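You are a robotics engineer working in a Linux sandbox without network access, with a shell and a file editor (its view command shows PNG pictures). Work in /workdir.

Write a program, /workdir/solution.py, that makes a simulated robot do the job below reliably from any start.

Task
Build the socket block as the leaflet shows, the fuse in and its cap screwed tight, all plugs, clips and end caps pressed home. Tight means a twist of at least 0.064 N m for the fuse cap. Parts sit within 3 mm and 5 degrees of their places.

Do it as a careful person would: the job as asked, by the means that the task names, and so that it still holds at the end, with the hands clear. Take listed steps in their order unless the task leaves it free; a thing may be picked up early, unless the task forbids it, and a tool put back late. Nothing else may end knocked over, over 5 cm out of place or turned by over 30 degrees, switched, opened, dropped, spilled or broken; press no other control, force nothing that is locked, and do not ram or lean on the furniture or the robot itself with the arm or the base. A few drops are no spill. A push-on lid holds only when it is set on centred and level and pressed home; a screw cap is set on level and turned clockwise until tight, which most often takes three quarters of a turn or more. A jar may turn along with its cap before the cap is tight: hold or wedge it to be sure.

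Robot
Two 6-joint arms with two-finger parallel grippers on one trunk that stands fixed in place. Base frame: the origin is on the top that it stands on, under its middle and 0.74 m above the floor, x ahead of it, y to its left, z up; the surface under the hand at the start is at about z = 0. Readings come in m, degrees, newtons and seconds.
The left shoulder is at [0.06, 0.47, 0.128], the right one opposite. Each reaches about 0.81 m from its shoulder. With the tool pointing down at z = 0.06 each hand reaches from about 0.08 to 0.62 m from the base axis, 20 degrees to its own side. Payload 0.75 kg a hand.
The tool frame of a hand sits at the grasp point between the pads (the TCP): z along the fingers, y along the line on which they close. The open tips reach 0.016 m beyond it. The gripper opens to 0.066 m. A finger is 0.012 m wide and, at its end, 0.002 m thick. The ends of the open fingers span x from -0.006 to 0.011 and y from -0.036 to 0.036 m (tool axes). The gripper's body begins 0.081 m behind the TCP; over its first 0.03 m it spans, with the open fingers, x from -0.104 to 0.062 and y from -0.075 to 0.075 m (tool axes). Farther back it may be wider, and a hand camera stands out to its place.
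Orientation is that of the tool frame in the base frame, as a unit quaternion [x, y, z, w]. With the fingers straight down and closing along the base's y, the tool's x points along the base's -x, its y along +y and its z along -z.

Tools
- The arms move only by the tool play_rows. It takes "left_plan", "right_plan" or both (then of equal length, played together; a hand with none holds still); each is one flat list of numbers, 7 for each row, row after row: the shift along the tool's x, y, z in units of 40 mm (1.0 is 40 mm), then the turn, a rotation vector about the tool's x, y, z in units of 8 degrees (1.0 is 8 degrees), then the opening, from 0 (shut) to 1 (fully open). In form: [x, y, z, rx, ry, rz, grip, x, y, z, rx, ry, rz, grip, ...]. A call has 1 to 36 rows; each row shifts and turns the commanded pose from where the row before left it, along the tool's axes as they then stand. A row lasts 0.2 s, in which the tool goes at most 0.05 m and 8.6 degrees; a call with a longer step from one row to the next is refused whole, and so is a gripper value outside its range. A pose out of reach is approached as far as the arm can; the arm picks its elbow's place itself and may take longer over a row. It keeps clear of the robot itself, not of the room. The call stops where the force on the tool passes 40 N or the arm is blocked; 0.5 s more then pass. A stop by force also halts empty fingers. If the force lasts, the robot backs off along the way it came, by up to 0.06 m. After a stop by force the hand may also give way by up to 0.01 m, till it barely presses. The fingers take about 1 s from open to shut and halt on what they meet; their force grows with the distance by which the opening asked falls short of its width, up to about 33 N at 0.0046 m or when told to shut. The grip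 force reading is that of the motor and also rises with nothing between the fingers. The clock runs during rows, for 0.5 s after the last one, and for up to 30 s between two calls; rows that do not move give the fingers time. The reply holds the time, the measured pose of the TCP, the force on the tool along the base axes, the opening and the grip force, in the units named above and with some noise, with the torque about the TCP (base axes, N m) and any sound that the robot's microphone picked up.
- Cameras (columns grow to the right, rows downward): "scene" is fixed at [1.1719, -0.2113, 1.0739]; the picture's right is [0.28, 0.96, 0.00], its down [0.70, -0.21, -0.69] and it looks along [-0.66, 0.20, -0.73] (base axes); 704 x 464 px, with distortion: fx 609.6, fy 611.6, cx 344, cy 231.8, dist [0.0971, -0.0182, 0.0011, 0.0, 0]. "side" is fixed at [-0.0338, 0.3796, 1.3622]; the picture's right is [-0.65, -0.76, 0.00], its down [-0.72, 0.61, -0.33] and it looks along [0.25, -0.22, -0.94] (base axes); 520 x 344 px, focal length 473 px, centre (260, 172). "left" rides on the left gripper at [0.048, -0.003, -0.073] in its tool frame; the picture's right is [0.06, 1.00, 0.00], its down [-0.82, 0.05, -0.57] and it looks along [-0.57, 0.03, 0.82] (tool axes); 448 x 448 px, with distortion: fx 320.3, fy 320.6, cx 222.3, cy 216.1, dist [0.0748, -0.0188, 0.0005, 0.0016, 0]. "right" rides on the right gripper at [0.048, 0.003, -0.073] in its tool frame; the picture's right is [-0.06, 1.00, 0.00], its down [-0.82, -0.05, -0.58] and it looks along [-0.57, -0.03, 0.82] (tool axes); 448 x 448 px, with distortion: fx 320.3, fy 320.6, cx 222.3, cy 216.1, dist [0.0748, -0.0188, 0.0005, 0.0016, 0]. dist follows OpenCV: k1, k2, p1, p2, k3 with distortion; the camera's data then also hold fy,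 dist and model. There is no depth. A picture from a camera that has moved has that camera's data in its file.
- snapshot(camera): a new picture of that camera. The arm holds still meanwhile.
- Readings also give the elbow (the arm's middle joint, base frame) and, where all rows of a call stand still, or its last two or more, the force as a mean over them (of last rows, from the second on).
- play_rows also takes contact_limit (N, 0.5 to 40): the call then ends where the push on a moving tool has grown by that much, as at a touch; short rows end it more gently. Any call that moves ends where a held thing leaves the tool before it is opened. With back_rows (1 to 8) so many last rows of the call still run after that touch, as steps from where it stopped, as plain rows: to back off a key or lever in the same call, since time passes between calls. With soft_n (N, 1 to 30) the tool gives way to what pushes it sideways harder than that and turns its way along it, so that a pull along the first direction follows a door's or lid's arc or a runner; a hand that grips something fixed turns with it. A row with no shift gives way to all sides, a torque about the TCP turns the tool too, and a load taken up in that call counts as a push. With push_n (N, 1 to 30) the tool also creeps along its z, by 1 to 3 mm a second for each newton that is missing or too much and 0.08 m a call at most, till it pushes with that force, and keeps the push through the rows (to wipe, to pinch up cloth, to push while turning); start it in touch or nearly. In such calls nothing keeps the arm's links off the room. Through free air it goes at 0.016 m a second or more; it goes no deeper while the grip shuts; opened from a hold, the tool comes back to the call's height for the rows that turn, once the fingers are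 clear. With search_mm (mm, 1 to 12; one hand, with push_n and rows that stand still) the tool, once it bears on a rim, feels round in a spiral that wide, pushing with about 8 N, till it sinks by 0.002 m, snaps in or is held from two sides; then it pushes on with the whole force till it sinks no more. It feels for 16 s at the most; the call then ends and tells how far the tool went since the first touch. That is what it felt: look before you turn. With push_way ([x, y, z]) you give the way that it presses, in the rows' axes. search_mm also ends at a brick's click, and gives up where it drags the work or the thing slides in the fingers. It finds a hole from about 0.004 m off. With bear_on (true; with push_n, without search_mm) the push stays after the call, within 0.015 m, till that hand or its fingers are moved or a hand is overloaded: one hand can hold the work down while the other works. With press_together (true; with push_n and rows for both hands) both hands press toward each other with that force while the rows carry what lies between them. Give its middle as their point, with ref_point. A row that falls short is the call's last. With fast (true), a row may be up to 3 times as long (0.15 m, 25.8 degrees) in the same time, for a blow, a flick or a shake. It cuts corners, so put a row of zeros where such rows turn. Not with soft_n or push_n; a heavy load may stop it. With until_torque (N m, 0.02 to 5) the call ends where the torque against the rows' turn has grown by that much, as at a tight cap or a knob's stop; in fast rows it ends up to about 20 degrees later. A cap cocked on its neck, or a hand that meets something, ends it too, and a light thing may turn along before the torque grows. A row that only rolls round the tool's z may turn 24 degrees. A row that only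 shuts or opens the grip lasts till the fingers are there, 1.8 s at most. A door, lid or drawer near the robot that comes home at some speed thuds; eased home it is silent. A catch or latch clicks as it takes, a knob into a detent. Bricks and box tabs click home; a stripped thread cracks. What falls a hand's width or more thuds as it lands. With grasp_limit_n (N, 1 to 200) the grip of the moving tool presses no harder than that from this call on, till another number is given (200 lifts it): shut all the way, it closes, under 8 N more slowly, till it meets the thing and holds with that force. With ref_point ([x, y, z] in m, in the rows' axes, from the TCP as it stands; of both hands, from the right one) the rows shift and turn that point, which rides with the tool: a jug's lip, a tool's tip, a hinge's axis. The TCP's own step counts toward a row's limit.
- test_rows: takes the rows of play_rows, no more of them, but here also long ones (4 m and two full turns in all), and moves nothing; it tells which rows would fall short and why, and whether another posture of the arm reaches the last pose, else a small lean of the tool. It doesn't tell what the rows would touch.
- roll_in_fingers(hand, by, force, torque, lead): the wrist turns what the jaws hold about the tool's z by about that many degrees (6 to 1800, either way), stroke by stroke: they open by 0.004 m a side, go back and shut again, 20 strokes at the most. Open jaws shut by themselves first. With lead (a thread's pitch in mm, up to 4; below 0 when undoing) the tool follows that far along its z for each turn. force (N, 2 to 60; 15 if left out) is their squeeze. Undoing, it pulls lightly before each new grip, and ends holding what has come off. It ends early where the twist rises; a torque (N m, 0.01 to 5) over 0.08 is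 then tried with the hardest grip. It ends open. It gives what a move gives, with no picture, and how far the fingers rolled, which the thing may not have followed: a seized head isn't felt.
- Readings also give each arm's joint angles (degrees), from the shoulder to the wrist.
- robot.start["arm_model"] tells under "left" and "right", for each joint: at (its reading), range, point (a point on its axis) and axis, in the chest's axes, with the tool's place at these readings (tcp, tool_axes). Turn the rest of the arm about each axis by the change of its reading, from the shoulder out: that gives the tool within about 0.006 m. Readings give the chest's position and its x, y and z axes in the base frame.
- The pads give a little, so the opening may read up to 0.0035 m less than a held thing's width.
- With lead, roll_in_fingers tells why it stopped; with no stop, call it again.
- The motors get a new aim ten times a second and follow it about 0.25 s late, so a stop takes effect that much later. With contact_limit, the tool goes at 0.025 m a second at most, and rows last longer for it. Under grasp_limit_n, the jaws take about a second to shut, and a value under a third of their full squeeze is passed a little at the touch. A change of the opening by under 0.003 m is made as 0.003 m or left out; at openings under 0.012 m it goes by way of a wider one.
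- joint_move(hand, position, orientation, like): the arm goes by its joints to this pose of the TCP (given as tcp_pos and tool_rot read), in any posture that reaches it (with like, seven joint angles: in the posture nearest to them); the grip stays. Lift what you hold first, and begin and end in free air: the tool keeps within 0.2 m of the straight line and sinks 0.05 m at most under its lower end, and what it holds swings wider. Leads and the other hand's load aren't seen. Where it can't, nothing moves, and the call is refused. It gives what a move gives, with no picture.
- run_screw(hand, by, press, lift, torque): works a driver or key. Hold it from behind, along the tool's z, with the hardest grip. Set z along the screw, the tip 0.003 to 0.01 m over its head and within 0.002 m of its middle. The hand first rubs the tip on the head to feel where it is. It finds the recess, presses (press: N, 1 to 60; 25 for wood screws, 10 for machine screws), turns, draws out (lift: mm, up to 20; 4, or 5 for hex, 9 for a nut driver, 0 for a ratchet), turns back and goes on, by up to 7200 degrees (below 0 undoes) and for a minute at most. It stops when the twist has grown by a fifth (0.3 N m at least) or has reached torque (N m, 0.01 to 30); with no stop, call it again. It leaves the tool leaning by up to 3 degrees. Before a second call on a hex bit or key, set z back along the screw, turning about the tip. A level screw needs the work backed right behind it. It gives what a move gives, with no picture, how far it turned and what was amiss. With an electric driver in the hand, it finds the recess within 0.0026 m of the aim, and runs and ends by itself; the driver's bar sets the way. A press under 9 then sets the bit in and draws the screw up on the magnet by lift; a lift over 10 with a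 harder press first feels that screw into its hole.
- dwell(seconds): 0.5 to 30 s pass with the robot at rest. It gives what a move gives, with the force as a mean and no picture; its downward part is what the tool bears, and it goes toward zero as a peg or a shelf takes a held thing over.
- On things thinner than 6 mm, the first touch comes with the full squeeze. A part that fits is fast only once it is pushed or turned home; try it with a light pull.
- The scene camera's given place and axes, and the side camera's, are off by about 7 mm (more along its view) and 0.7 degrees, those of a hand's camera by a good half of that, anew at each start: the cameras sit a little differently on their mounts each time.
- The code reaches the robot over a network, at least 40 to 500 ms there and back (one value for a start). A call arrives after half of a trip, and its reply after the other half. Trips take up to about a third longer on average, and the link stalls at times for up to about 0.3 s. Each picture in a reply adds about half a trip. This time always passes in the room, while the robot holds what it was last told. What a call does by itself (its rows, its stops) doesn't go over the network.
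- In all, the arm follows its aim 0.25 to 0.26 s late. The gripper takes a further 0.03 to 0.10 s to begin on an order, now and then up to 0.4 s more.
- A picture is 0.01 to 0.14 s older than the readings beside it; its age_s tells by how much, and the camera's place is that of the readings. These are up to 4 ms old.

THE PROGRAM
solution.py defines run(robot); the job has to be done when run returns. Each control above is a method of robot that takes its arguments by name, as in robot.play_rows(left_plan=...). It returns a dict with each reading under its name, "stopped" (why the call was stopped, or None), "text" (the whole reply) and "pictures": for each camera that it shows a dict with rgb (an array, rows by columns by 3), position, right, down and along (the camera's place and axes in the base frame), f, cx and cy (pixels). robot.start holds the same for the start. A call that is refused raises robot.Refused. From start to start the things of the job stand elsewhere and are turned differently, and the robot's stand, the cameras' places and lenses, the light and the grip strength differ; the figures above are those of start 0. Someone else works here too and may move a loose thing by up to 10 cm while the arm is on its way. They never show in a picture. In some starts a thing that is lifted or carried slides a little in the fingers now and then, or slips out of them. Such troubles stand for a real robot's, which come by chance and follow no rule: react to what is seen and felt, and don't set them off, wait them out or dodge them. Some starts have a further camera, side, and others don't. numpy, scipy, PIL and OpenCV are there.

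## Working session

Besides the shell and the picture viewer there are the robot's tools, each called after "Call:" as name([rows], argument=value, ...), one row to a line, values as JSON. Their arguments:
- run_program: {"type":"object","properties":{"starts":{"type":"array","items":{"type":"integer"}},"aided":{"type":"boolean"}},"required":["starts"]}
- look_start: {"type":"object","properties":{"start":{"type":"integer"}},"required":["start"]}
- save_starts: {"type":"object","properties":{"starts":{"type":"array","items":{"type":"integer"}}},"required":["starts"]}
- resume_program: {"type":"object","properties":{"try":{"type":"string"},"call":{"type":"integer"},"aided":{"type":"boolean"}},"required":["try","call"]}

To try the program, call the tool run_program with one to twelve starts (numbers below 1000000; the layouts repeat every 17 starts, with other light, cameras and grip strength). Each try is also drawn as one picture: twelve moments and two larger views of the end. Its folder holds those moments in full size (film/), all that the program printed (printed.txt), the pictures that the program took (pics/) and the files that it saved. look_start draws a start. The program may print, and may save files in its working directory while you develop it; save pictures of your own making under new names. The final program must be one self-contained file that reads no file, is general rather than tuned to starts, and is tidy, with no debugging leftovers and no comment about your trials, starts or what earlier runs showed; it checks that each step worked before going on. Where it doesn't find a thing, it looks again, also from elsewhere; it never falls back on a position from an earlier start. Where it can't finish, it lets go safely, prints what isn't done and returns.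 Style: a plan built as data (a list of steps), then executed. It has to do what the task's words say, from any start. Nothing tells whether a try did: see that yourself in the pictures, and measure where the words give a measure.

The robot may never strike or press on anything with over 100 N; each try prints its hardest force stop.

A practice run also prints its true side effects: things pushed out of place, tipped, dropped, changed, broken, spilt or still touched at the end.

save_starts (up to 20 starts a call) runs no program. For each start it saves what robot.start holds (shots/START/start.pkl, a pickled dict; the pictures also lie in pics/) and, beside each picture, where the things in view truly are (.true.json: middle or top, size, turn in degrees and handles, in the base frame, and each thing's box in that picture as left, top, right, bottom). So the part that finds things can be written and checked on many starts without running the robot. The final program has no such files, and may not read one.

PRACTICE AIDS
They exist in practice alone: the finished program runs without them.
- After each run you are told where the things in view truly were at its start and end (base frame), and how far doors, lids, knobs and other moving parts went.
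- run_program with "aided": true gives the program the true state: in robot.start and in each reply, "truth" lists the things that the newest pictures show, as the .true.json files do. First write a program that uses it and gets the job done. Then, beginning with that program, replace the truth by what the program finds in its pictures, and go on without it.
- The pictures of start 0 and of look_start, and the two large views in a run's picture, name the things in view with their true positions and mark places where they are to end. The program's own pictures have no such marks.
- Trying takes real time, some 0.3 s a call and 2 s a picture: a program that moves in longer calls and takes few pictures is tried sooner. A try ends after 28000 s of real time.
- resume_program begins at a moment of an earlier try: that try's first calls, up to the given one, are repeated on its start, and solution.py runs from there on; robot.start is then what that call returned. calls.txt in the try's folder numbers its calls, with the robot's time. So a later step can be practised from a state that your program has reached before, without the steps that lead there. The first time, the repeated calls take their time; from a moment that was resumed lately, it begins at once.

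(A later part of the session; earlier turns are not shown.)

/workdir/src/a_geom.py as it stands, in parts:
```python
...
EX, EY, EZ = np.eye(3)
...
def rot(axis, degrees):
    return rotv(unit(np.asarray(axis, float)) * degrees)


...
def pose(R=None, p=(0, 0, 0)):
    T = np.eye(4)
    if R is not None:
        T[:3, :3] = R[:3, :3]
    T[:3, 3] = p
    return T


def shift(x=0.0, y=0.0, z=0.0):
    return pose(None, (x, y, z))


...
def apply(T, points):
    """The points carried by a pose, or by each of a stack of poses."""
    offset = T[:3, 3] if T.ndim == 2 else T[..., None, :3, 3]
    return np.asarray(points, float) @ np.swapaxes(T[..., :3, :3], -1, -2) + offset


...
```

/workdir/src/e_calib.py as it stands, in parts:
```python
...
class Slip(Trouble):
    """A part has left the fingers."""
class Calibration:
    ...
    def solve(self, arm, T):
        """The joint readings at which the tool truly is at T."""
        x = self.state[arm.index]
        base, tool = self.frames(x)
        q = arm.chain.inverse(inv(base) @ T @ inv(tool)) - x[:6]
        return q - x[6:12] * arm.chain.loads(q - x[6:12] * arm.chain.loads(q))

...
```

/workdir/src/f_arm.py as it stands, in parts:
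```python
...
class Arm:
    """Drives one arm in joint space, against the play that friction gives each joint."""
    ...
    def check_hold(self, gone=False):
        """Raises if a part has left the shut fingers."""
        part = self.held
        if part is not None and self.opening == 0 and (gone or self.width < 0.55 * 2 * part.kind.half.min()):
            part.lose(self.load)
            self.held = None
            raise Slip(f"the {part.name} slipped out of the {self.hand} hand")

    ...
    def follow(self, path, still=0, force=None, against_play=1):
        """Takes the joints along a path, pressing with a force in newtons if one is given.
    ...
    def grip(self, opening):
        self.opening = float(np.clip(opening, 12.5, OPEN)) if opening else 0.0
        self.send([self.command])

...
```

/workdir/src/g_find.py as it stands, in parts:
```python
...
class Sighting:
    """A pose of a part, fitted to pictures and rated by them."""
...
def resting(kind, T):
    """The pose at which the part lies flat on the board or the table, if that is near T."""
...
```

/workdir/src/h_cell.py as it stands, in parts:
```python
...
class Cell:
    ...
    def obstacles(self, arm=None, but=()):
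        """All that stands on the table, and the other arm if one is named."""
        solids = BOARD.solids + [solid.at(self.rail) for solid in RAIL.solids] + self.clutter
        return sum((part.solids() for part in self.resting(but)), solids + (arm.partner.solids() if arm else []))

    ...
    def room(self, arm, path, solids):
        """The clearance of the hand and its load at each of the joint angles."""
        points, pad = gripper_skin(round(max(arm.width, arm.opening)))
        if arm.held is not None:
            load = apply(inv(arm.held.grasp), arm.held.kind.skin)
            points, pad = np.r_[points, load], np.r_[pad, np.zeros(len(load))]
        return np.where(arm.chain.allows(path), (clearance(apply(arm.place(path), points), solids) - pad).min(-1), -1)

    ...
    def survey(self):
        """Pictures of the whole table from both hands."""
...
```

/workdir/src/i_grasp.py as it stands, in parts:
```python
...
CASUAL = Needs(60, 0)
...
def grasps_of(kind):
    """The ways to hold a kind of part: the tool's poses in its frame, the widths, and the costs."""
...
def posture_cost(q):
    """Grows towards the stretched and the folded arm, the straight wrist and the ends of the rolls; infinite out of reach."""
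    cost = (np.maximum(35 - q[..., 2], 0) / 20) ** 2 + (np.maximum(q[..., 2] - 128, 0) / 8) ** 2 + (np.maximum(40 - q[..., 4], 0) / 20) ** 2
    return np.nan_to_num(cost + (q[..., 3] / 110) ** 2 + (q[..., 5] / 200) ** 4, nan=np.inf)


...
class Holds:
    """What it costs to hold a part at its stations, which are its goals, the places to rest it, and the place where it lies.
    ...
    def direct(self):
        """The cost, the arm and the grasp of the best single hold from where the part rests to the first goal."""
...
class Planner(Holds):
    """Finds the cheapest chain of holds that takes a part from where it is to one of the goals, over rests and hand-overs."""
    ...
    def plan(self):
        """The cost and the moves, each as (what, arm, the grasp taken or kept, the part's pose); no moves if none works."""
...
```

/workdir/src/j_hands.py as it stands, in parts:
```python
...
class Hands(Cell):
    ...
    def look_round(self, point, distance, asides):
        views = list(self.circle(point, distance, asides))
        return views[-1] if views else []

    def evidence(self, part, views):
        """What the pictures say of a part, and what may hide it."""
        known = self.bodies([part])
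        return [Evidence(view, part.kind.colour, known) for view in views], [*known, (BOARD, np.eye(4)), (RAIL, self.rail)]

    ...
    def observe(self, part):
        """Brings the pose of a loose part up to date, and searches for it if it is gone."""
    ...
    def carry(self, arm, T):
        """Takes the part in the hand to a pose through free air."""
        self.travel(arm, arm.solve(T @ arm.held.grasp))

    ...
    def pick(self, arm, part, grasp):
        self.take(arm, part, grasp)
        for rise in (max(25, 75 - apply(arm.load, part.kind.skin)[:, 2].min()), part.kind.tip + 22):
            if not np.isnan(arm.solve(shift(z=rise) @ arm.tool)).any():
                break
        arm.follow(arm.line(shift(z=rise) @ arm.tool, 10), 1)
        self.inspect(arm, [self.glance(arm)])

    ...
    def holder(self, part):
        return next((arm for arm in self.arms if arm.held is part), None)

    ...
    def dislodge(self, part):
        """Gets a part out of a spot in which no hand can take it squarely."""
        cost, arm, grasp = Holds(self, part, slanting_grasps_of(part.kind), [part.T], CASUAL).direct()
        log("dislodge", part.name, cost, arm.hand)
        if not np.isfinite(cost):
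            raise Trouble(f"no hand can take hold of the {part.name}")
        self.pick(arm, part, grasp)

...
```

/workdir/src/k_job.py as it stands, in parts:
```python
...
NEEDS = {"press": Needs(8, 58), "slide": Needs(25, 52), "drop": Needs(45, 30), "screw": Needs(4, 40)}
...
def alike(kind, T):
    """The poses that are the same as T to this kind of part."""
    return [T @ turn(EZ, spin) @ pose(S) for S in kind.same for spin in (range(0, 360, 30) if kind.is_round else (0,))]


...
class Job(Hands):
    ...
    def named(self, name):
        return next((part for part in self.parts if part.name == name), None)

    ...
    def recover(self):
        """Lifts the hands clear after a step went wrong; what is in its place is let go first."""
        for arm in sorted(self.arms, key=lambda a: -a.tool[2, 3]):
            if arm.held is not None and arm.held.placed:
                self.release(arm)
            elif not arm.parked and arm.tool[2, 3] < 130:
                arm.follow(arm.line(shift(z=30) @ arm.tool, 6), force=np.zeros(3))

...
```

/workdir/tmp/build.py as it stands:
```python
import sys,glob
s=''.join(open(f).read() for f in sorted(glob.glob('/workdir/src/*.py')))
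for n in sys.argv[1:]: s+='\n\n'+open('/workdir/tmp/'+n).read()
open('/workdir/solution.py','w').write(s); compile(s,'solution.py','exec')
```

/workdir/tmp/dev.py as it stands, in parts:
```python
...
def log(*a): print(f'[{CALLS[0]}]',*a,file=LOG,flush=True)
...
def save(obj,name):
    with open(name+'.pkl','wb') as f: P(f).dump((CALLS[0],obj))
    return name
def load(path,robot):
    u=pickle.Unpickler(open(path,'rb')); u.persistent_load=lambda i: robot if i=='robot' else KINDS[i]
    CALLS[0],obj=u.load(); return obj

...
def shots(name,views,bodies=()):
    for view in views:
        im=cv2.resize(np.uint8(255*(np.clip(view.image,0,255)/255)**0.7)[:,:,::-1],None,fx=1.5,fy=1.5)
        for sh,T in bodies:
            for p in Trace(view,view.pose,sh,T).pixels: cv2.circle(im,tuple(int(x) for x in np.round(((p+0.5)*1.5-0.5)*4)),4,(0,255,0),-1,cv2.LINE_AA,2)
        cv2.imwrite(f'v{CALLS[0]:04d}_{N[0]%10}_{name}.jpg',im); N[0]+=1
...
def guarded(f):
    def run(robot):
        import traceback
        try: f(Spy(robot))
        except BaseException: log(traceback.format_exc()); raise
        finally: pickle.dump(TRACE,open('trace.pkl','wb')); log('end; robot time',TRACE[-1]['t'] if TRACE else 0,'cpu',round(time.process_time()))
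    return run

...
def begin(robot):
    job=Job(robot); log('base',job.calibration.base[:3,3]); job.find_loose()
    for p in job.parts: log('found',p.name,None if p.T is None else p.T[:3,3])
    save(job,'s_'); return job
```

View /workdir/tmp/a.png

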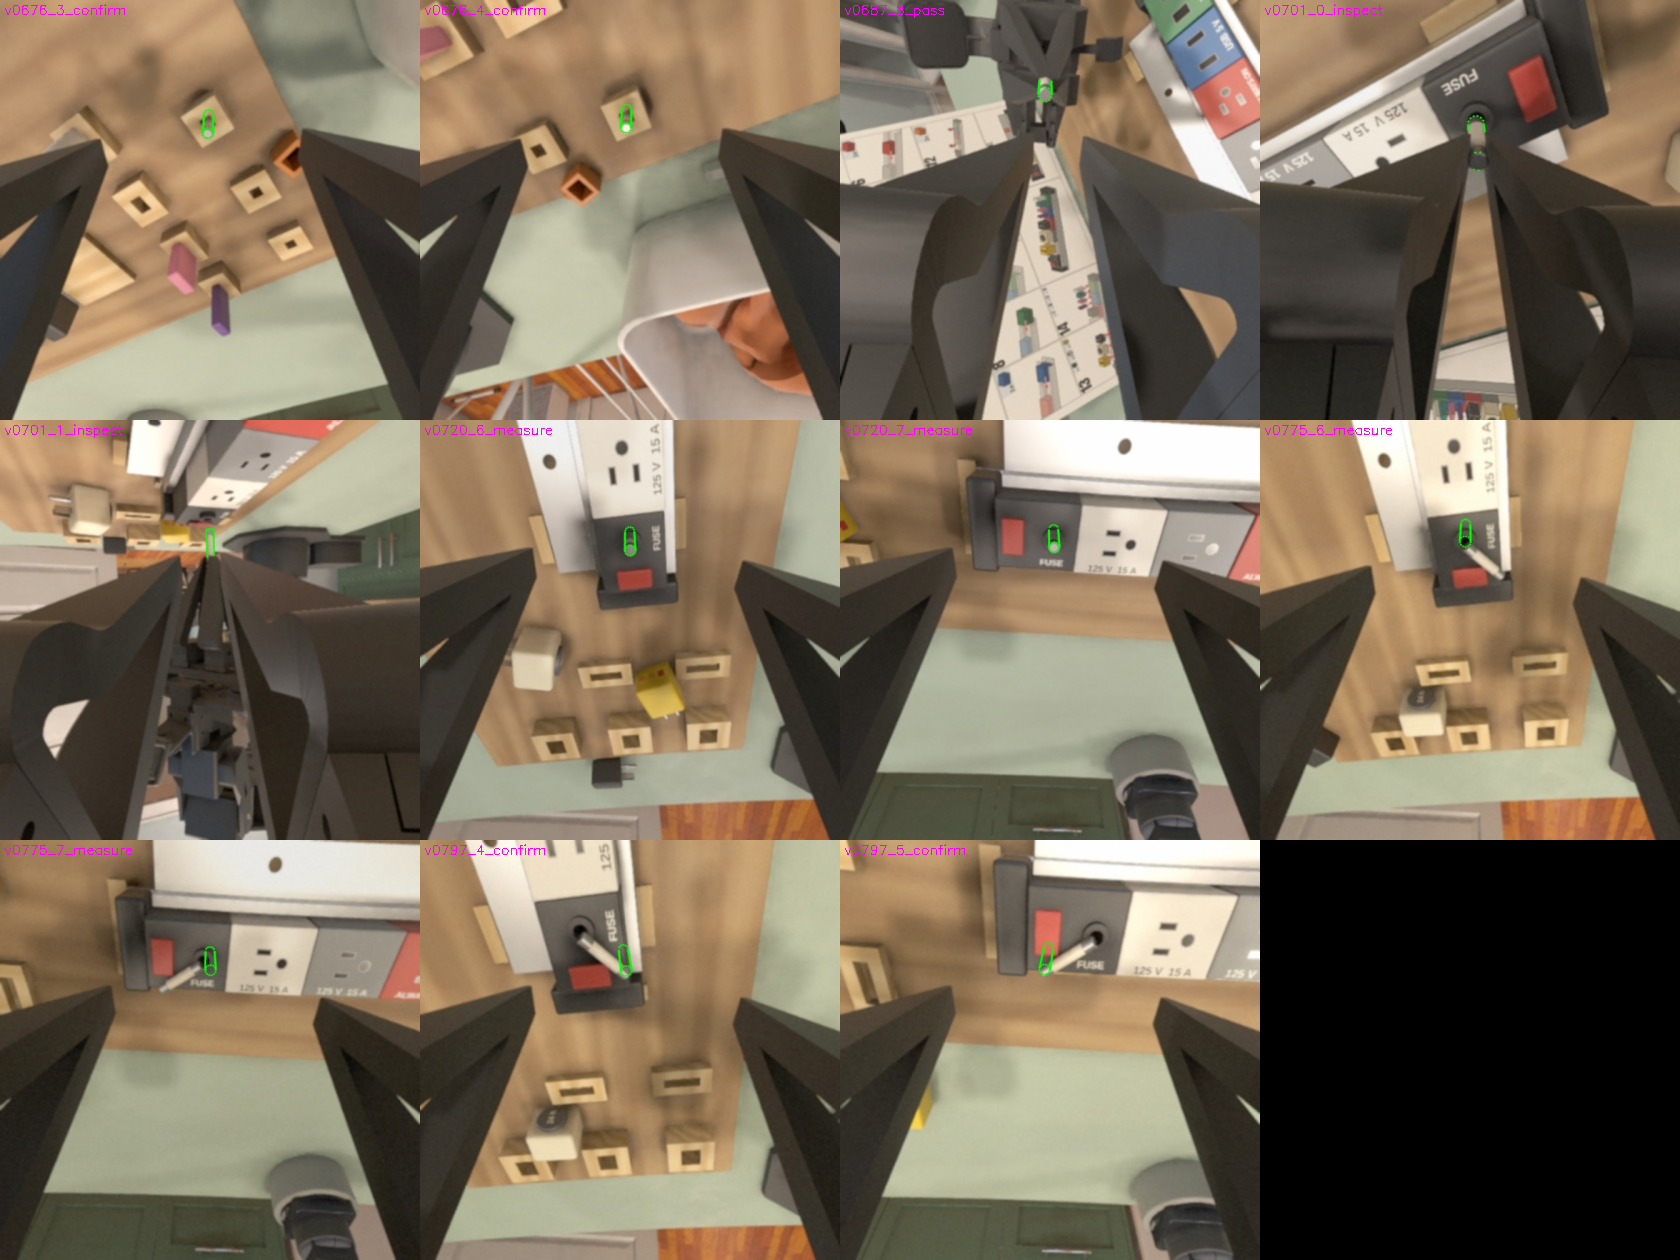

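```bash
cd /workdir; for r in runs/02[1-5]_*; do n=$(grep -c "Slip(" $r/log.txt 2>/dev/null); s=$(grep -c "=== step" $r/log.txt); echo $r steps $s slips $n $(grep "Slip(" $r/log.txt | sed 's/TROUBLE Slip(.the//; s/slipped out of the//' | cut -c1-40 | tr '\n' ';'); done | grep -v "steps [01] "
```

```text
runs/021_start0 steps 19 slips 0
runs/021_start10 steps 17 slips 0
runs/021_start13 steps 3 slips 0
runs/021_start3 steps 5 slips 0
runs/021_start6 steps 5 slips 0
runs/021_start7 steps 13 slips 0
runs/023_start10 steps 3 slips 0
runs/023_start7 steps 3 slips 0
runs/024_start1 steps 19 slips 0
runs/024_start12 steps 19 slips 2 [360] grey outlet right hand') ;[966] fuse cap left hand') ;
runs/024_start14 steps 19 slips 0
runs/024_start15 steps 19 slips 0
runs/024_start2 steps 19 slips 0
runs/024_start4 steps 19 slips 1 [953] fuse cap left hand') ;
runs/024_start6 steps 19 slips 3 [193] switch module left hand') ;[321] white outlet left hand') ;[551] red outlet left hand') ;
runs/024_start9 steps 19 slips 0
runs/025_start19 steps 20 slips 0
runs/025_start25 steps 16 slips 0
```

```bash
cd /workdir; ls runs/024_start9/pics | grep png | awk -F_ '$1>=768 && $1<=800' | tr '\n' ' '; python3 - <<'EOF'
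import cv2,glob,numpy as np
fs=[f for f in sorted(glob.glob('/workdir/runs/024_start9/pics/*.png'))]
print(len(fs),fs[:8],fs[200:203])
EOF
grep -n "snapshot" runs/024_start9/calls.txt | awk -F: '$1>770 && $1<800' | head -12; cat src/b_shape.py | sed -n 1,155p
```

```text
769_right.png 774_right.png 776_right.png 778_left.png 786_left.png 789_right.png 790_left.png 382 ['/workdir/runs/024_start9/pics/000_left.png', '/workdir/runs/024_start9/pics/000_right.png', '/workdir/runs/024_start9/pics/000_scene.png', '/workdir/runs/024_start9/pics/000_side.png', '/workdir/runs/024_start9/pics/005_left.png', '/workdir/runs/024_start9/pics/007_left.png', '/workdir/runs/024_start9/pics/010_left.png', '/workdir/runs/024_start9/pics/012_left.png'] ['/workdir/runs/024_start9/pics/1810_left.png', '/workdir/runs/024_start9/pics/1828_left.png', '/workdir/runs/024_start9/pics/1830_left.png']
771:771 1485.3 s snapshot
773:773 1494.0 s snapshot
775:775 1502.5 s snapshot
777:777 1511.1 s snapshot
779:779 1519.6 s snapshot
781:781 1528.3 s snapshot
783:783 1537.0 s snapshot
785:785 1541.6 s snapshot
787:787 1545.8 s snapshot
789:789 1549.4 s snapshot
791:791 1556.9 s snapshot
793:793 1561.6 s snapshot


# ---------------------------------------------------------------- shapes

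def corners(lo, hi):
    return np.array(list(itertools.product(*zip(lo, hi))), float)


class Solid:
    """A convex body with eight corners, listed like those of a box."""

    def __init__(self, points, planes=None):
        self.points = np.asarray(points, float)
        self.planes = np.unique(ConvexHull(self.points).equations.round(5), axis=0) if planes is None else planes
        self.lo, self.hi = self.points.min(0), self.points.max(0)

    def at(self, T):
        return Solid(apply(T, self.points), self.planes @ inv(T))

    def skin(self, spacing):
        """Points all over its surface."""
        cube = self.points.reshape(2, 2, 2, 3)
        counts = [2 + int(np.linalg.norm(np.diff(cube, axis=k), axis=-1).max() / spacing) for k in range(3)]
        grid = np.array(list(itertools.product(*(np.linspace(0, 1, n) for n in counts))))
        grid = grid[((grid == 0) | (grid == 1)).any(1)]
        u, v, w = (np.c_[1 - g, g] for g in grid.T)
        return np.einsum("ni,nj,nk,ijkd->nd", u, v, w, cube)


def clearance(points, solids, cap=25.0, table=True):
    """How far each point is from the table and from the solids, up to cap."""
    flat = points.reshape(-1, 3)
    order = np.argsort(flat[:, 2])
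    flat = flat[order]
    x, y, z = flat.T.copy()
    best = np.minimum(z, cap) if table else np.full(len(z), float(cap))
    lo, hi = flat.min(0) - cap, flat.max(0) + cap
    for s in solids:
        if (s.lo < hi).all() and (s.hi > lo).all():
            a, b = np.searchsorted(z, (s.lo[2] - cap, s.hi[2] + cap))
            near = a + np.flatnonzero((x[a:b] > s.lo[0] - cap) & (x[a:b] < s.hi[0] + cap)
                                      & (y[a:b] > s.lo[1] - cap) & (y[a:b] < s.hi[1] + cap))
            best[near] = np.minimum(best[near], (s.planes[:, :3] @ flat[near].T + s.planes[:, 3:]).max(0))
    out = np.empty(len(best))
    out[order] = best
    return out.reshape(points.shape[:-1])


class Shape:
    """Points along the edges of a rigid thing, and the blocks that make it opaque, in its own frame."""

    def __init__(self, spacing=2.0):
        self.spacing = spacing
        self.rows = []
        self.blocks = []
        self.solids = []

    def count(self, length):
        return max(1, int(round(length / self.spacing)))

    def edge(self, a, b, n1, n2=None, radius=0.0, weight=1.0):
        """A straight edge between faces with normals n1 and n2; with a radius, the core of a rounded edge."""
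        a, b = np.asarray(a, float), np.asarray(b, float)
        n = self.count(norm(b - a))
        rest = np.r_[unit(b - a), n1, n1 if n2 is None else n2, radius, weight, norm(b - a) / n]
        for f in (np.arange(n) + 0.5) / n:
            self.rows.append(np.r_[a + f * (b - a), rest])
        return self

    def block(self, lo, hi, inset=0.3):
        self.solids.append(Solid(corners(lo, hi)))
        self.blocks.append((np.asarray(lo, float) + inset, np.asarray(hi, float) - inset))
        return self

    def box(self, lo, hi, radius=0.0, weight=1.0, foot=1.0):
        """A box; foot weighs the edges of its lowest face."""
        self.block(lo, hi, 0.3 + 0.43 * radius)
        ends = np.array([np.add(lo, radius), np.subtract(hi, radius)], float)
        for k, i, j in ((0, 1, 2), (1, 0, 2), (2, 0, 1)):
            for si, sj in itertools.product((0, 1), repeat=2):
                a, b = ends.copy()
                a[i] = b[i] = ends[si, i]
                a[j] = b[j] = ends[sj, j]
                w = weight * (foot if j == 2 and sj == 0 else 1.0)
                if w > 0:
                    self.edge(a, b, np.eye(3)[i] * (2 * si - 1), np.eye(3)[j] * (2 * sj - 1), radius, w)
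        return self

    def rect(self, x0, x1, y0, y1, z, weight=1.0):
        corners = [(x0, y0, z), (x1, y0, z), (x1, y1, z), (x0, y1, z)]
        for a, b in zip(corners, corners[1:] + corners[:1]):
            self.edge(a, b, EZ, weight=weight)
        return self

    def circle(self, x, y, z, radius, face=EZ, rim=False, weight=1.0):
        n = max(12, self.count(2 * np.pi * radius))
        for a in np.arange(n) * 2 * np.pi / n:
            out = np.array([np.cos(a), np.sin(a), 0])
            self.rows.append(np.r_[(x, y, z) + radius * out, np.cross(EZ, out), face, out if rim else face,
                                   0, weight, 2 * np.pi * radius / n])
        return self

    def rod(self, x, y, z0, z1, radius, weight=1.0, ends=(1.0, 1.0)):
        """A cylinder along z; ends weighs its two rims."""
        self.block((x - radius, y - radius, z0), (x + radius, y + radius, z1), np.array([0.32 * radius, 0.32 * radius, 0.2]))
        for side in (-1, 1):
            self.edge((x, y, z0), (x, y, z1), np.zeros(3), radius=side * radius, weight=weight)
        for z, face, w in ((z0, -EZ, ends[0]), (z1, EZ, ends[1])):
            if w > 0:
                self.circle(x, y, z, radius, face, True, weight * w)
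        return self

    def done(self):
        rows = np.array(self.rows)
        self.p, self.t, self.n1, self.n2 = (rows[:, 3 * i:3 * i + 3] for i in range(4))
        self.radius, self.weight, self.length = rows[:, 12:].T
        self.lo = np.array([b[0] for b in self.blocks]).reshape(-1, 3)
        self.hi = np.array([b[1] for b in self.blocks]).reshape(-1, 3)
        self.reach = float(np.linalg.norm(self.p, axis=1).max() + np.abs(self.radius).max())
        return self

    def facing(self, eye):
        """The edge points as seen from eye (own frame): places, weights (0 where turned away), outward normals."""
        v = unit(eye - self.p)
        f1, f2 = (self.n1 * v).sum(1), (self.n2 * v).sum(1)
        side = unit(np.cross(self.t, v))
        mid = self.n1 + self.n2
        is_rod = ~mid.any(1)
        side *= np.where(is_rod, np.sign(self.radius), np.sign((side * mid).sum(1)))[:, None]
        outline = is_rod | (f1 * f2 < 0)
        out = np.where(outline[:, None], side, mid * 0.7071)
        weight = self.weight * (is_rod | (np.maximum(f1, f2) > 0.06))
        weight = weight * np.where((self.radius != 0) & ~outline, 0.15, 1.0)
        return self.p + np.abs(self.radius)[:, None] * out, weight, side * outline[:, None]

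    def entry(self, points, eye):
        """For rays from the eye to points (own frame): the share of the way at which each meets a block."""
        d = points - eye
        d = 1 / np.where(np.abs(d) < 1e-9, 1e-9, d)[:, None, :]
        t0, t1 = (self.lo - eye) * d, (self.hi - eye) * d
        near, far = np.minimum(t0, t1).max(2), np.maximum(t0, t1).min(2)
        return np.where((near < far) & (far > 0), near, np.inf).min(1, initial=np.inf)


def hidden(points, eye, bodies):
    """Which points are behind one of the bodies, given as (shape, pose)."""
    out = np.zeros(len(points), bool)
    rays = unit(points - eye)
    for shape, T in bodies:
        to_body = T[:3, 3] - eye
        near = ~out & (to_body @ to_body - (rays @ to_body) ** 2 < shape.reach ** 2)
        if near.any() and shape.solids:
            back = inv(T)
            out[near] = shape.entry(apply(back, points[near]), apply(back, eye)) < 1
    return out
```

```bash
cd /workdir; cat > tmp/x_f.py <<'EOF'
FT=[None]
_snap=Arm.snap
def snap(self):
    v=_snap(self)
    for t in self.robot.last.get('truth') or []:
        if t['name']=='fuse': FT[0]=t
    return v
Arm.snap=snap
def pack(views):
    out=[]
    for v in views:
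        w=copy.copy(v); w.image=v.image.astype(np.float16); w.spots=None; w.arm=v.arm.hand; w.node=None; out.append(w)
    return out
def main(robot):
    job=begin(robot); part=job.named('fuse'); rng=np.random.default_rng(int(abs(robot.start['left_tcp_pos'][0])*1e4))
    for k in range(4):
        try:
            if k==0: job.observe(part)
            cost,arm,grasp=Holds(job,part,grasps_of(part.kind),[part.T],CASUAL).direct()
            log('direct',cost,'plan',[(w,a.hand) for w,a,_,_ in Planner(job,part,alike(part.kind,shift(0,115,58)),NEEDS['drop']).plan()[1]])
            if np.isfinite(cost): job.pick(arm,part,grasp)
            else: job.dislodge(part); arm=job.holder(part)
            for _ in range(50):
                P=pose(rot(EZ,rng.uniform(0,360))@arm.load[:3,:3],(rng.uniform(-120,130),rng.uniform(-330,330),rng.uniform(70,130)))
                q=arm.solve(P@part.grasp)
                if posture_cost(q)<2 and job.room(arm,q,job.obstacles(arm))>10: break
            job.carry(arm,P); at=arm.load[:3,3]; arm.held=None; arm.grip(20); arm.follow([arm.q],8); FT[0]=None
            wide=job.look_round(at*(1,1,0),330,(-70,70,180)); sur=[]
            if FT[0] is None or k==0: sur=job.survey()
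            log('drop at',at,'truth',FT[0])
            c=apply(job.calibration.base,1000*np.array(FT[0]['centre']))
            close=job.look_round(c,190,(-50,50,150,-130))
            c=apply(job.calibration.base,1000*np.array(FT[0]['centre']))
            ev,bl=job.evidence(part,close)
            best=max((Sighting(part.kind,pose(rot(EZ,a)@rot(EY,90),c+(dx,dy,0)),ev,bl,(8,5,3,2)) for a in range(0,180,15) for dx,dy in ((0,0),(3,0),(-3,0),(0,3),(0,-3))),key=lambda s:s.merit)
            log('fitted',best,best.T[:3,3],best.T[:3,2],'truth',c); shots('fuse',close,[(part.kind.shape,best.T)])
            save(dict(job=job,T=best.T,c=c,at=at,wide=pack(wide),close=pack(close),sur=pack(sur)),f'f{k}')
            flat=resting(part.kind,best.T); part.T=best.T
        except Trouble as e:
            log('TROUBLE',repr(e)); job.recover()
            if part.T is None: break
run=guarded(main)
EOF
python3 tmp/build.py dev.py x_f.py
```

```text
(no output)
```

Call:
run_program(starts=[0,3,5,9,12,15], aided=true)

```text
start 0: the program ran to its end; ended at 287 s after 140 calls; force stops 0; side effects: none; picture: runs/026_start0/film.png
truly, at the start (base frame, m): switch module middle [0.494, -0.008, 0.033], turned 65.0 degrees; white outlet module middle [0.466, 0.309, 0.03], turned -180.0 degrees; grey outlet module middle [0.428, -0.096, 0.03], turned 93.0 degrees; red outlet module middle [0.47, 0.075, 0.03], turned -90.0 degrees; charger module middle [0.463, -0.199, 0.03], turned -109.0 degrees; data module middle [0.47, 0.155, 0.03], turned -90.0 degrees; fuse middle [0.375, -0.34, 0.028], turned -90.0 degrees; end cap middle [0.142, 0.332, 0.009], turned 130.0 degrees; end cap middle [0.411, 0.308, 0.019], turned 10.0 degrees; fuse cap middle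 [0.518, -0.344, 0.02], turned 7.0 degrees; cord clip middle [0.181, -0.336, 0.009], turned 78.0 degrees; cord clip middle [0.371, -0.309, 0.019], turned 72.0 degrees; outlet tester middle [0.297, 0.376, 0.037], turned 179.0 degrees; plug timer middle [0.488, 0.391, 0.03], turned 14.0 degrees; phone charger middle [0.402, 0.43, 0.025], turned -86.0 degrees; memory stick middle [0.24, -0.265, 0.042], turned 0.0 degrees
truly, at the end (base frame, m): switch module middle [0.494, -0.008, 0.033], turned 64.0 degrees; white outlet module middle [0.466, 0.309, 0.03], turned -180.0 degrees; grey outlet module middle [0.428, -0.096, 0.03], turned 93.0 degrees; red outlet module middle [0.47, 0.075, 0.03], turned -90.0 degrees; charger module middle [0.463, -0.199, 0.03], turned -110.0 degrees; data module middle [0.47, 0.155, 0.03], turned -90.0 degrees; fuse middle [0.244, -0.195, 0.026], turned 39.0 degrees; end cap middle [0.142, 0.332, 0.009], turned 130.0 degrees; end cap middle [0.411, 0.308, 0.019], turned 10.0 degrees; fuse cap middle [0.518, -0.344, 0.02], turned 7.0 degrees; cord clip middle [0.181, -0.336, 0.009], turned 78.0 degrees; cord clip middle [0.371, -0.309, 0.019], turned 72.0 degrees; outlet tester middle [0.297, 0.376, 0.037], turned 179.0 degrees; plug timer middle [0.488, 0.391, 0.03], turned 14.0 degrees; phone charger middle [0.402, 0.43, 0.025], turned -86.0 degrees; memory stick middle [0.24, -0.265, 0.042], turned 0.0 degrees

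start 3: the program ran to its end; ended at 436 s after 213 calls; force stops 0; side effects: none; picture: runs/026_start3/film.png
truly, at the start (base frame, m): switch module middle [0.481, 0.005, 0.033], turned -112.0 degrees; white outlet module middle [0.495, 0.414, 0.03], turned 59.0 degrees; grey outlet module middle [0.482, -0.085, 0.03], turned -118.0 degrees; red outlet module middle [0.47, 0.075, 0.03], turned -90.0 degrees; charger module middle [0.429, -0.178, 0.03], turned 83.0 degrees; data module middle [0.501, 0.161, 0.03], turned -91.0 degrees; end cap middle [0.215, 0.316, 0.021], turned 180.0 degrees; end cap middle [0.348, 0.26, 0.019], turned 62.0 degrees; fuse cap middle [0.481, -0.282, 0.02], turned -4.0 degrees; cord clip middle [0.261, -0.401, 0.011], turned -91.0 degrees; cord clip middle [0.392, -0.297, 0.019], turned 131.0 degrees; outlet tester middle [0.255, 0.39, 0.044], turned 0.0 degrees; plug timer middle [0.335, 0.338, 0.033], turned 87.0 degrees; phone charger middle [0.33, 0.468, 0.019], turned -179.0 degrees; memory stick middle [0.24, -0.265, 0.042], turned 0.0 degrees; card reader middle [0.295, -0.265, 0.039], turned 0.0 degrees
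truly, at the end (base frame, m): switch module middle [0.481, 0.005, 0.033], turned -112.0 degrees; white outlet module middle [0.495, 0.414, 0.03], turned 59.0 degrees; grey outlet module middle [0.482, -0.085, 0.03], turned -118.0 degrees; red outlet module middle [0.47, 0.075, 0.03], turned -90.0 degrees; charger module middle [0.43, -0.182, 0.03], turned 82.0 degrees; data module middle [0.501, 0.161, 0.03], turned -91.0 degrees; fuse middle [0.306, -0.033, 0.021], turned -118.0 degrees; end cap middle [0.215, 0.316, 0.021], turned 180.0 degrees; end cap middle [0.348, 0.26, 0.019], turned 62.0 degrees; fuse cap middle [0.481, -0.282, 0.02], turned -4.0 degrees; cord clip middle [0.261, -0.401, 0.011], turned -90.0 degrees; cord clip middle [0.392, -0.297, 0.019], turned 131.0 degrees; outlet tester middle [0.255, 0.39, 0.044], turned 0.0 degrees; plug timer middle [0.335, 0.338, 0.033], turned 87.0 degrees; phone charger middle [0.33, 0.468, 0.019], turned -179.0 degrees; memory stick middle [0.24, -0.265, 0.042], turned 0.0 degrees

start 5: the program ran to its end; ended at 337 s after 158 calls; force stops 0; side effects: none; picture: runs/026_start5/film.png
truly, at the start (base frame, m): switch module middle [0.47, -0.005, 0.033], turned -90.0 degrees; white outlet module middle [0.417, 0.258, 0.03], turned -61.0 degrees; grey outlet module middle [0.47, -0.085, 0.03], turned -90.0 degrees; red outlet module middle [0.488, 0.069, 0.03], turned 6.0 degrees; charger module middle [0.396, -0.183, 0.03], turned -123.0 degrees; data module middle [0.47, 0.155, 0.03], turned -90.0 degrees; fuse middle [0.375, -0.34, 0.028], turned -90.0 degrees; end cap middle [0.179, 0.359, 0.015], turned -180.0 degrees; end cap middle [0.334, 0.255, 0.019], turned 77.0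 degrees; fuse cap middle [0.487, -0.293, 0.02], turned 137.0 degrees; cord clip middle [0.152, -0.333, 0.009], turned 123.0 degrees; cord clip middle [0.421, -0.384, 0.019], turned -84.0 degrees; outlet tester middle [0.25, 0.327, 0.029], turned -178.0 degrees; plug timer middle [0.343, 0.344, 0.03], turned -81.0 degrees; phone charger middle [0.489, 0.448, 0.025], turned -8.0 degrees; memory stick middle [0.24, -0.265, 0.042], turned 0.0 degrees
truly, at the end (base frame, m): switch module middle [0.47, -0.005, 0.033], turned -90.0 degrees; white outlet module middle [0.417, 0.258, 0.03], turned -61.0 degrees; grey outlet module middle [0.47, -0.085, 0.03], turned -90.0 degrees; red outlet module middle [0.488, 0.069, 0.03], turned 6.0 degrees; charger module middle [0.396, -0.183, 0.03], turned -123.0 degrees; data module middle [0.47, 0.155, 0.03], turned -90.0 degrees; fuse middle [0.361, -0.287, 0.013], turned -113.0 degrees; end cap middle [0.179, 0.359, 0.015], turned -180.0 degrees; end cap middle [0.334, 0.255, 0.019], turned 77.0 degrees; fuse cap middle [0.487, -0.293, 0.02], turned 137.0 degrees; cord clip middle [0.152, -0.333, 0.009], turned 123.0 degrees; cord clip middle [0.421, -0.384, 0.019], turned -84.0 degrees; outlet tester middle [0.25, 0.327, 0.029], turned -178.0 degrees; plug timer middle [0.343, 0.344, 0.03], turned -81.0 degrees; phone charger middle [0.489, 0.448, 0.025], turned -8.0 degrees; memory stick middle [0.24, -0.265, 0.042], turned 0.0 degrees

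start 9: the program ran to its end; ended at 339 s after 137 calls; force stops 0; side effects: none; picture: runs/026_start9/film.png
truly, at the start (base frame, m): switch module middle [0.45, 0.002, 0.033], turned -151.0 degrees; white outlet module middle [0.448, 0.47, 0.027], turned 145.0 degrees; grey outlet module middle [0.47, -0.085, 0.03], turned -90.0 degrees; red outlet module middle [0.47, 0.075, 0.03], turned -90.0 degrees; charger module middle [0.467, -0.229, 0.03], turned -153.0 degrees; data module middle [0.425, 0.175, 0.03], turned 144.0 degrees; fuse middle [0.375, -0.34, 0.028], turned -90.0 degrees; end cap middle [0.241, 0.331, 0.022], turned 94.0 degrees; end cap middle [0.428, 0.269, 0.019], turned -174.0 degrees; fuse cap middle [0.471, -0.309, 0.02], turned -66.0 degrees; cord clip middle [0.188, -0.354, 0.011], turned -160.0 degrees; cord clip middle [0.305, -0.396, 0.015], turned -80.0 degrees; outlet tester middle [0.15, 0.3, 0.016], turned -91.0 degrees; plug timer middle [0.382, 0.348, 0.03], turned -3.0 degrees; phone charger middle [0.527, 0.382, 0.025], turned -150.0 degrees; memory stick middle [0.24, -0.265, 0.042], turned 0.0 degrees
truly, at the end (base frame, m): switch module middle [0.45, 0.002, 0.033], turned -151.0 degrees; white outlet module middle [0.448, 0.47, 0.027], turned 145.0 degrees; grey outlet module middle [0.47, -0.085, 0.03], turned -90.0 degrees; red outlet module middle [0.47, 0.075, 0.03], turned -90.0 degrees; charger module middle [0.467, -0.229, 0.03], turned -153.0 degrees; data module middle [0.425, 0.175, 0.03], turned 144.0 degrees; fuse middle [0.289, -0.182, 0.034], turned -135.0 degrees; end cap middle [0.241, 0.331, 0.022], turned 94.0 degrees; end cap middle [0.428, 0.269, 0.019], turned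 -174.0 degrees; fuse cap middle [0.471, -0.309, 0.02], turned -66.0 degrees; cord clip middle [0.188, -0.354, 0.011], turned -160.0 degrees; cord clip middle [0.305, -0.396, 0.015], turned -80.0 degrees; outlet tester middle [0.15, 0.3, 0.016], turned -91.0 degrees; plug timer middle [0.382, 0.348, 0.03], turned -3.0 degrees; phone charger middle [0.527, 0.382, 0.025], turned -150.0 degrees; memory stick middle [0.24, -0.265, 0.042], turned 0.0 degrees

start 12: the program ran to its end; ended at 372 s after 176 calls; force stops 0; side effects: none; picture: runs/026_start12/film.png
truly, at the start (base frame, m): switch module middle [0.491, 0.004, 0.033], turned 96.0 degrees; white outlet module middle [0.411, 0.33, 0.03], turned -118.0 degrees; grey outlet module middle [0.422, -0.07, 0.03], turned 164.0 degrees; red outlet module middle [0.47, 0.075, 0.03], turned -90.0 degrees; charger module middle [0.41, -0.206, 0.03], turned -50.0 degrees; data module middle [0.428, 0.202, 0.03], turned 173.0 degrees; fuse middle [0.375, -0.34, 0.028], turned -90.0 degrees; end cap middle [0.284, 0.332, 0.022], turned 75.0 degrees; end cap middle [0.524, 0.29, 0.019], turned 2.0 degrees; fuse cap middle [0.551, -0.275, 0.01], turned -99.0 degrees; cord clip middle [0.23, -0.394, 0.012], turned -90.0 degrees; cord clip middle [0.404, -0.312, 0.019], turned 129.0 degrees; outlet tester middle [0.188, 0.373, 0.019], turned -86.0 degrees; plug timer middle [0.343, 0.447, 0.03], turned 157.0 degrees; phone charger middle [0.417, 0.488, 0.017], turned 11.0 degrees; memory stick middle [0.24, -0.265, 0.042], turned 0.0 degrees
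truly, at the end (base frame, m): switch module middle [0.491, 0.004, 0.033], turned 96.0 degrees; white outlet module middle [0.411, 0.33, 0.03], turned -118.0 degrees; grey outlet module middle [0.422, -0.07, 0.03], turned 164.0 degrees; red outlet module middle [0.47, 0.075, 0.03], turned -90.0 degrees; charger module middle [0.41, -0.206, 0.03], turned -50.0 degrees; data module middle [0.428, 0.202, 0.03], turned 173.0 degrees; fuse middle [0.294, -0.147, 0.021], turned 82.0 degrees; end cap middle [0.284, 0.332, 0.022], turned 75.0 degrees; end cap middle [0.524, 0.29, 0.019], turned 2.0 degrees; fuse cap middle [0.551, -0.275, 0.01], turned -99.0 degrees; cord clip middle [0.23, -0.394, 0.012], turned -90.0 degrees; cord clip middle [0.403, -0.312, 0.019], turned 129.0 degrees; outlet tester middle [0.188, 0.373, 0.019], turned -86.0 degrees; plug timer middle [0.343, 0.447, 0.03], turned 157.0 degrees; phone charger middle [0.417, 0.488, 0.017], turned 11.0 degrees; memory stick middle [0.24, -0.265, 0.042], turned 0.0 degrees

start 15: the program ran to its end; ended at 344 s after 169 calls; force stops 0; side effects: none; picture: runs/026_start15/film.png
truly, at the start (base frame, m): switch module middle [0.47, -0.005, 0.033], turned -90.0 degrees; white outlet module middle [0.462, 0.266, 0.03], turned 111.0 degrees; grey outlet module middle [0.393, -0.181, 0.03], turned -174.0 degrees; red outlet module middle [0.47, 0.075, 0.03], turned -90.0 degrees; charger module middle [0.454, -0.099, 0.03], turned 66.0 degrees; data module middle [0.465, 0.17, 0.03], turned 129.0 degrees; fuse middle [0.375, -0.34, 0.028], turned -90.0 degrees; end cap middle [0.214, 0.323, 0.019], turned -144.0 degrees; end cap middle [0.333, 0.247, 0.019], turned 68.0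 degrees; fuse cap middle [0.508, -0.258, 0.02], turned 114.0 degrees; cord clip middle [0.272, -0.365, 0.019], turned 177.0 degrees; cord clip middle [0.435, -0.33, 0.019], turned -87.0 degrees; outlet tester middle [0.255, 0.39, 0.044], turned 0.0 degrees; plug timer middle [0.478, 0.421, 0.03], turned 114.0 degrees; phone charger middle [0.347, 0.347, 0.025], turned 102.0 degrees; memory stick middle [0.24, -0.265, 0.042], turned 0.0 degrees
truly, at the end (base frame, m): switch module middle [0.482, -0.014, 0.033], turned -99.0 degrees; white outlet module middle [0.462, 0.266, 0.03], turned 111.0 degrees; grey outlet module middle [0.392, -0.181, 0.03], turned -174.0 degrees; red outlet module middle [0.499, 0.065, 0.03], turned -86.0 degrees; charger module middle [0.462, -0.103, 0.03], turned 76.0 degrees; data module middle [0.465, 0.17, 0.03], turned 129.0 degrees; fuse middle [0.38, 0.135, 0.013], turned 118.0 degrees; end cap middle [0.214, 0.323, 0.019], turned -156.0 degrees; end cap middle [0.334, 0.247, 0.019], turned 54.0 degrees; fuse cap middle [0.508, -0.258, 0.02], turned 114.0 degrees; cord clip middle [0.272, -0.365, 0.019], turned 179.0 degrees; cord clip middle [0.435, -0.33, 0.019], turned -77.0 degrees; outlet tester middle [0.255, 0.39, 0.044], turned 0.0 degrees; plug timer middle [0.478, 0.421, 0.03], turned 114.0 degrees; phone charger middle [0.347, 0.347, 0.025], turned 102.0 degrees; memory stick middle [0.24, -0.265, 0.042], turned 0.0 degrees
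```

```bash
cd /workdir; for s in 0 3 5 9 12 15; do echo == $s; grep -v "found\|base" runs/026_start$s/log.txt | grep "direct\|TROUBLE\|fitted\|closed\|STOPPED\|BLOCK\|dislodge\|Error\|drop at" | sed "s/'size.*'yaw'/yaw/; s/'box.*//" | cut -c1-165; done
```

```text
== 0
[55] direct 1.4585304 plan [('pick', 'right'), ('pass', 'right'), ('fit', 'left')]
[62] closed 5.0 of 6.0 [ 0.38  1.13 -0.57  0.22  0.08 -0.26]
[123] drop at [ -69.03 -229.05   93.17] truth {'name': 'fuse', 'centre': [0.244, -0.195, 0.026], yaw: 39.0, 'tilt': 0, 'foot_top_z': [0.01, 0.042]}
[132] fitted <fill 0.40 edges 0.38/113 q 1.15 lead 0> [ -66.62 -250.55   27.01] [-0.19  0.98 -0.04] truth [ -67.75 -253.46   26.  ]
[132] direct 2.4272597 plan [('pick', 'right'), ('fit', 'right')]
[137] closed 0.0 of 6.0 [ 0.51  0.39  1.02 -0.04 -0.08 -0.23]
[139] TROUBLE Trouble('the right hand did not get the fuse')
== 3
[55] direct 1.478734 plan [('pick', 'right'), ('pass', 'right'), ('fit', 'left')]
[64] closed 5.0 of 6.0 [-0.27 -0.14 -0.52  0.13 -0.07  0.38]
[125] drop at [ -11.55 -257.59   89.82] truth {'name': 'fuse', 'centre': [0.3, -0.234, 0.013], yaw: 166.0, 'tilt': 90, 'foot_top_z': [0.01, 0.017]}
[134] fitted <fill 0.40 edges 0.72/105 q 1.84 lead 0> [ -14.79 -269.46   13.34] [0.24 0.97 0.02] truth [ -16.57 -271.85   13.  ]
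[134] direct 5.587701 plan [('pick', 'right'), ('pass', 'right'), ('fit', 'left')]
[140] closed 4.5 of 6.0 [-0.51 -0.33 -0.19  0.13  0.21  0.45]
[152] drop at [ 124.56 -226.6   127.33] truth {'name': 'fuse', 'centre': [0.441, -0.192, 0.053], yaw: -63.0, 'tilt': 89, 'foot_top_z': [0.049, 0.057]}
[160] fitted <fill 0.40 edges 0.75/115 q 1.89 lead 0> [ 125.5  -227.15   53.74] [ 0.93  0.37 -0.01] truth [ 124.43 -229.85   53.  ]
[160] direct 5.29735 plan [('pick', 'right'), ('pass', 'right'), ('fit', 'left')]
[166] closed 4.3 of 6.0 [-0.06 -0.25  0.86 -0.12  0.01 -0.07]
[178] drop at [  39.1  -192.25   85.26] truth {'name': 'fuse', 'centre': [0.37, -0.148, 0.013], yaw: -23.0, 'tilt': 90, 'foot_top_z': [0.009, 0.018]}
[186] fitted <fill 0.40 edges 0.74/116 q 1.87 lead 0> [  55.4  -183.37   13.37] [ 0.39  0.92 -0.02] truth [  53.43 -185.85   13.  ]
[186] direct 6.126182 plan [('pick', 'right'), ('pass', 'right'), ('fit', 'left')]
[193] closed 4.5 of 6.0 [-1.    0.26  0.05 -0.11  0.1   0.02]
[205] drop at [ -6.57 -57.79  90.04] truth {'name': 'fuse', 'centre': [0.306, -0.033, 0.021], yaw: -118.0, 'tilt': 90, 'foot_top_z': [0.017, 0.026]}
[213] fitted <fill 0.40 edges 0.87/102 q 2.15 lead 0> [ -9.63 -67.67  21.56] [-0.88  0.47 -0.03] truth [-10.57 -70.85  21.  ]
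== 5
[57] direct 1.4281757 plan [('pick', 'right'), ('pass', 'right'), ('fit', 'left')]
[62] closed 4.9 of 6.0 [ 0.02  0.19  1.34 -0.12 -0.09  0.23]
[124] drop at [  63.52 -133.89   92.77] truth {'name': 'fuse', 'centre': [0.397, -0.097, 0.017], yaw: 75.0, 'tilt': 103, 'foot_top_z': [0.009, 0.024]}
[132] fitted <fill 0.40 edges 0.73/110 q 1.86 lead 0> [  76.05 -131.61   16.68] [ 1.    0.03 -0.08] truth [  77.11 -126.18   17.  ]
[132] direct 3.9969814 plan [('pick', 'right'), ('pass', 'right'), ('fit', 'left')]
[137] closed 5.1 of 6.0 [-0.54 -0.55  0.32 -0.04  0.22  0.19]
[149] drop at [  53.78 -323.9    87.27] truth {'name': 'fuse', 'centre': [0.361, -0.287, 0.013], yaw: -113.0, 'tilt': 90, 'foot_top_z': [0.009, 0.017]}
[157] fitted <fill 0.40 edges 0.61/95 q 1.62 lead 0> [  40.97 -320.19   11.97] [-0.92  0.37 -0.08] truth [  42.24 -316.39   13.  ]
[157] direct inf plan []
[157] dislodge fuse inf left
[157] TROUBLE Trouble('no hand can take hold of the fuse')
[158] direct inf plan []
[158] dislodge fuse inf left
[158] TROUBLE Trouble('no hand can take hold of the fuse')
== 9
[55] direct 1.448828 plan [('pick', 'right'), ('pass', 'right'), ('fit', 'left')]
[60] closed 4.8 of 6.0 [-0.04 -0.17  1.34  0.   -0.17  0.06]
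[121] drop at [ -24.71 -218.04  121.04] truth {'name': 'fuse', 'centre': [0.289, -0.182, 0.034], yaw: -135.0, 'tilt': 0, 'foot_top_z': [0.018, 0.05]}
[129] fitted <fill 0.40 edges 0.43/112 q 1.25 lead 0> [ -13.89 -236.99   33.79] [ 1.  0. -0.] truth [ -15.55 -236.94   34.  ]
[129] direct 2.4093668 plan [('pick', 'right'), ('fit', 'right')]
[134] closed 0.0 of 6.0 [-0.19  1.43  2.   -0.11  0.18  0.07]
[136] TROUBLE Trouble('the right hand did not get the fuse')
== 12
[59] direct 1.4303236 plan [('pick', 'right'), ('pass', 'right'), ('fit', 'left')]
[64] closed 4.9 of 6.0 [ 0.66  0.69  2.54  0.03 -0.08 -0.06]
[125] drop at [ -12.54 -117.97   98.69] truth {'name': 'fuse', 'centre': [0.311, -0.101, 0.021], yaw: 25.0, 'tilt': 90, 'foot_top_z': [0.018, 0.025]}
[134] fitted <fill 0.40 edges 0.51/110 q 1.42 lead 0> [ -11.26 -122.05   21.1 ] [-0.45  0.89  0.03] truth [ -10.58 -118.57   21.  ]
[134] direct 7.9022613 plan [('pick', 'right'), ('pass', 'right'), ('fit', 'left')]
[141]   BLOCKED right [-1.13 -0.26 -2.44 -0.18  0.33  0.12] [-0.4, -4.0, 8.8]
[143] closed 4.8 of 6.0 [-1.44 -0.36 -2.25 -0.28  0.39  0.12]
[155] drop at [ -18.43 -172.41  127.83] truth {'name': 'fuse', 'centre': [0.296, -0.138, 0.021], yaw: -99.0, 'tilt': 90, 'foot_top_z': [0.017, 0.025]}
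[163] fitted <fill 0.40 edges 0.57/61 q 1.53 lead 0> [ -25.87 -158.3    17.74] [ 0.    1.   -0.05] truth [ -25.74 -155.5    21.  ]
[163] direct inf plan []
[163] dislodge fuse 30.921766 right
[165] TROUBLE Trouble('the fuse is no longer where it was')
[166] direct inf plan []
[166] dislodge fuse 30.438643 right
[173] closed 14.8 of 6.0 [-0.92  0.35  0.39 -0.47  0.18  0.32]
[175] STOPPED right stopped in row 4 (right hand): the held thing left the tool; the commanded pose is now the measured one
[175] TROUBLE Trouble('the right hand did not get the fuse')
== 15
[55] direct 1.4157453 plan [('pick', 'right'), ('pass', 'right'), ('fit', 'left')]
[61] closed 5.0 of 6.0 [-0.42 -0.12  0.24  0.16  0.08  0.5 ]
[122] drop at [   7.36 -104.1   107.21] truth {'name': 'fuse', 'centre': [0.313, -0.049, 0.021], yaw: 119.0, 'tilt': 90, 'foot_top_z': [0.017, 0.026]}
[130] fitted <fill 0.40 edges 0.73/41 q 1.86 lead 0> [ 23.3  -80.33  21.83] [-0.    1.    0.02] truth [ 18.15 -84.25  21.  ]
[130] direct 34.176743 plan [('pick', 'left'), ('fit', 'left')]
[136] closed 7.1 of 6.0 [-1.    0.44  0.05 -0.19 -0.01  0.21]
[148] drop at [  67.45 -177.99  111.38] truth {'name': 'fuse', 'centre': [0.381, 0.133, 0.013], yaw: -60.0, 'tilt': 90, 'foot_top_z': [0.009, 0.017]}
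[157] fitted <fill 0.40 edges 0.42/113 q 1.23 lead 0> [81.61 97.73 14.83] [-0.56  0.83 -0.01] truth [86.54 97.6  13.  ]
[157] direct 2.763943 plan [('pick', 'left'), ('fit', 'left')]
[166] closed 0.0 of 6.0 [-0.26  0.43 -1.43  0.11  0.11  0.42]
[168] TROUBLE Trouble('the left hand did not get the fuse')
```

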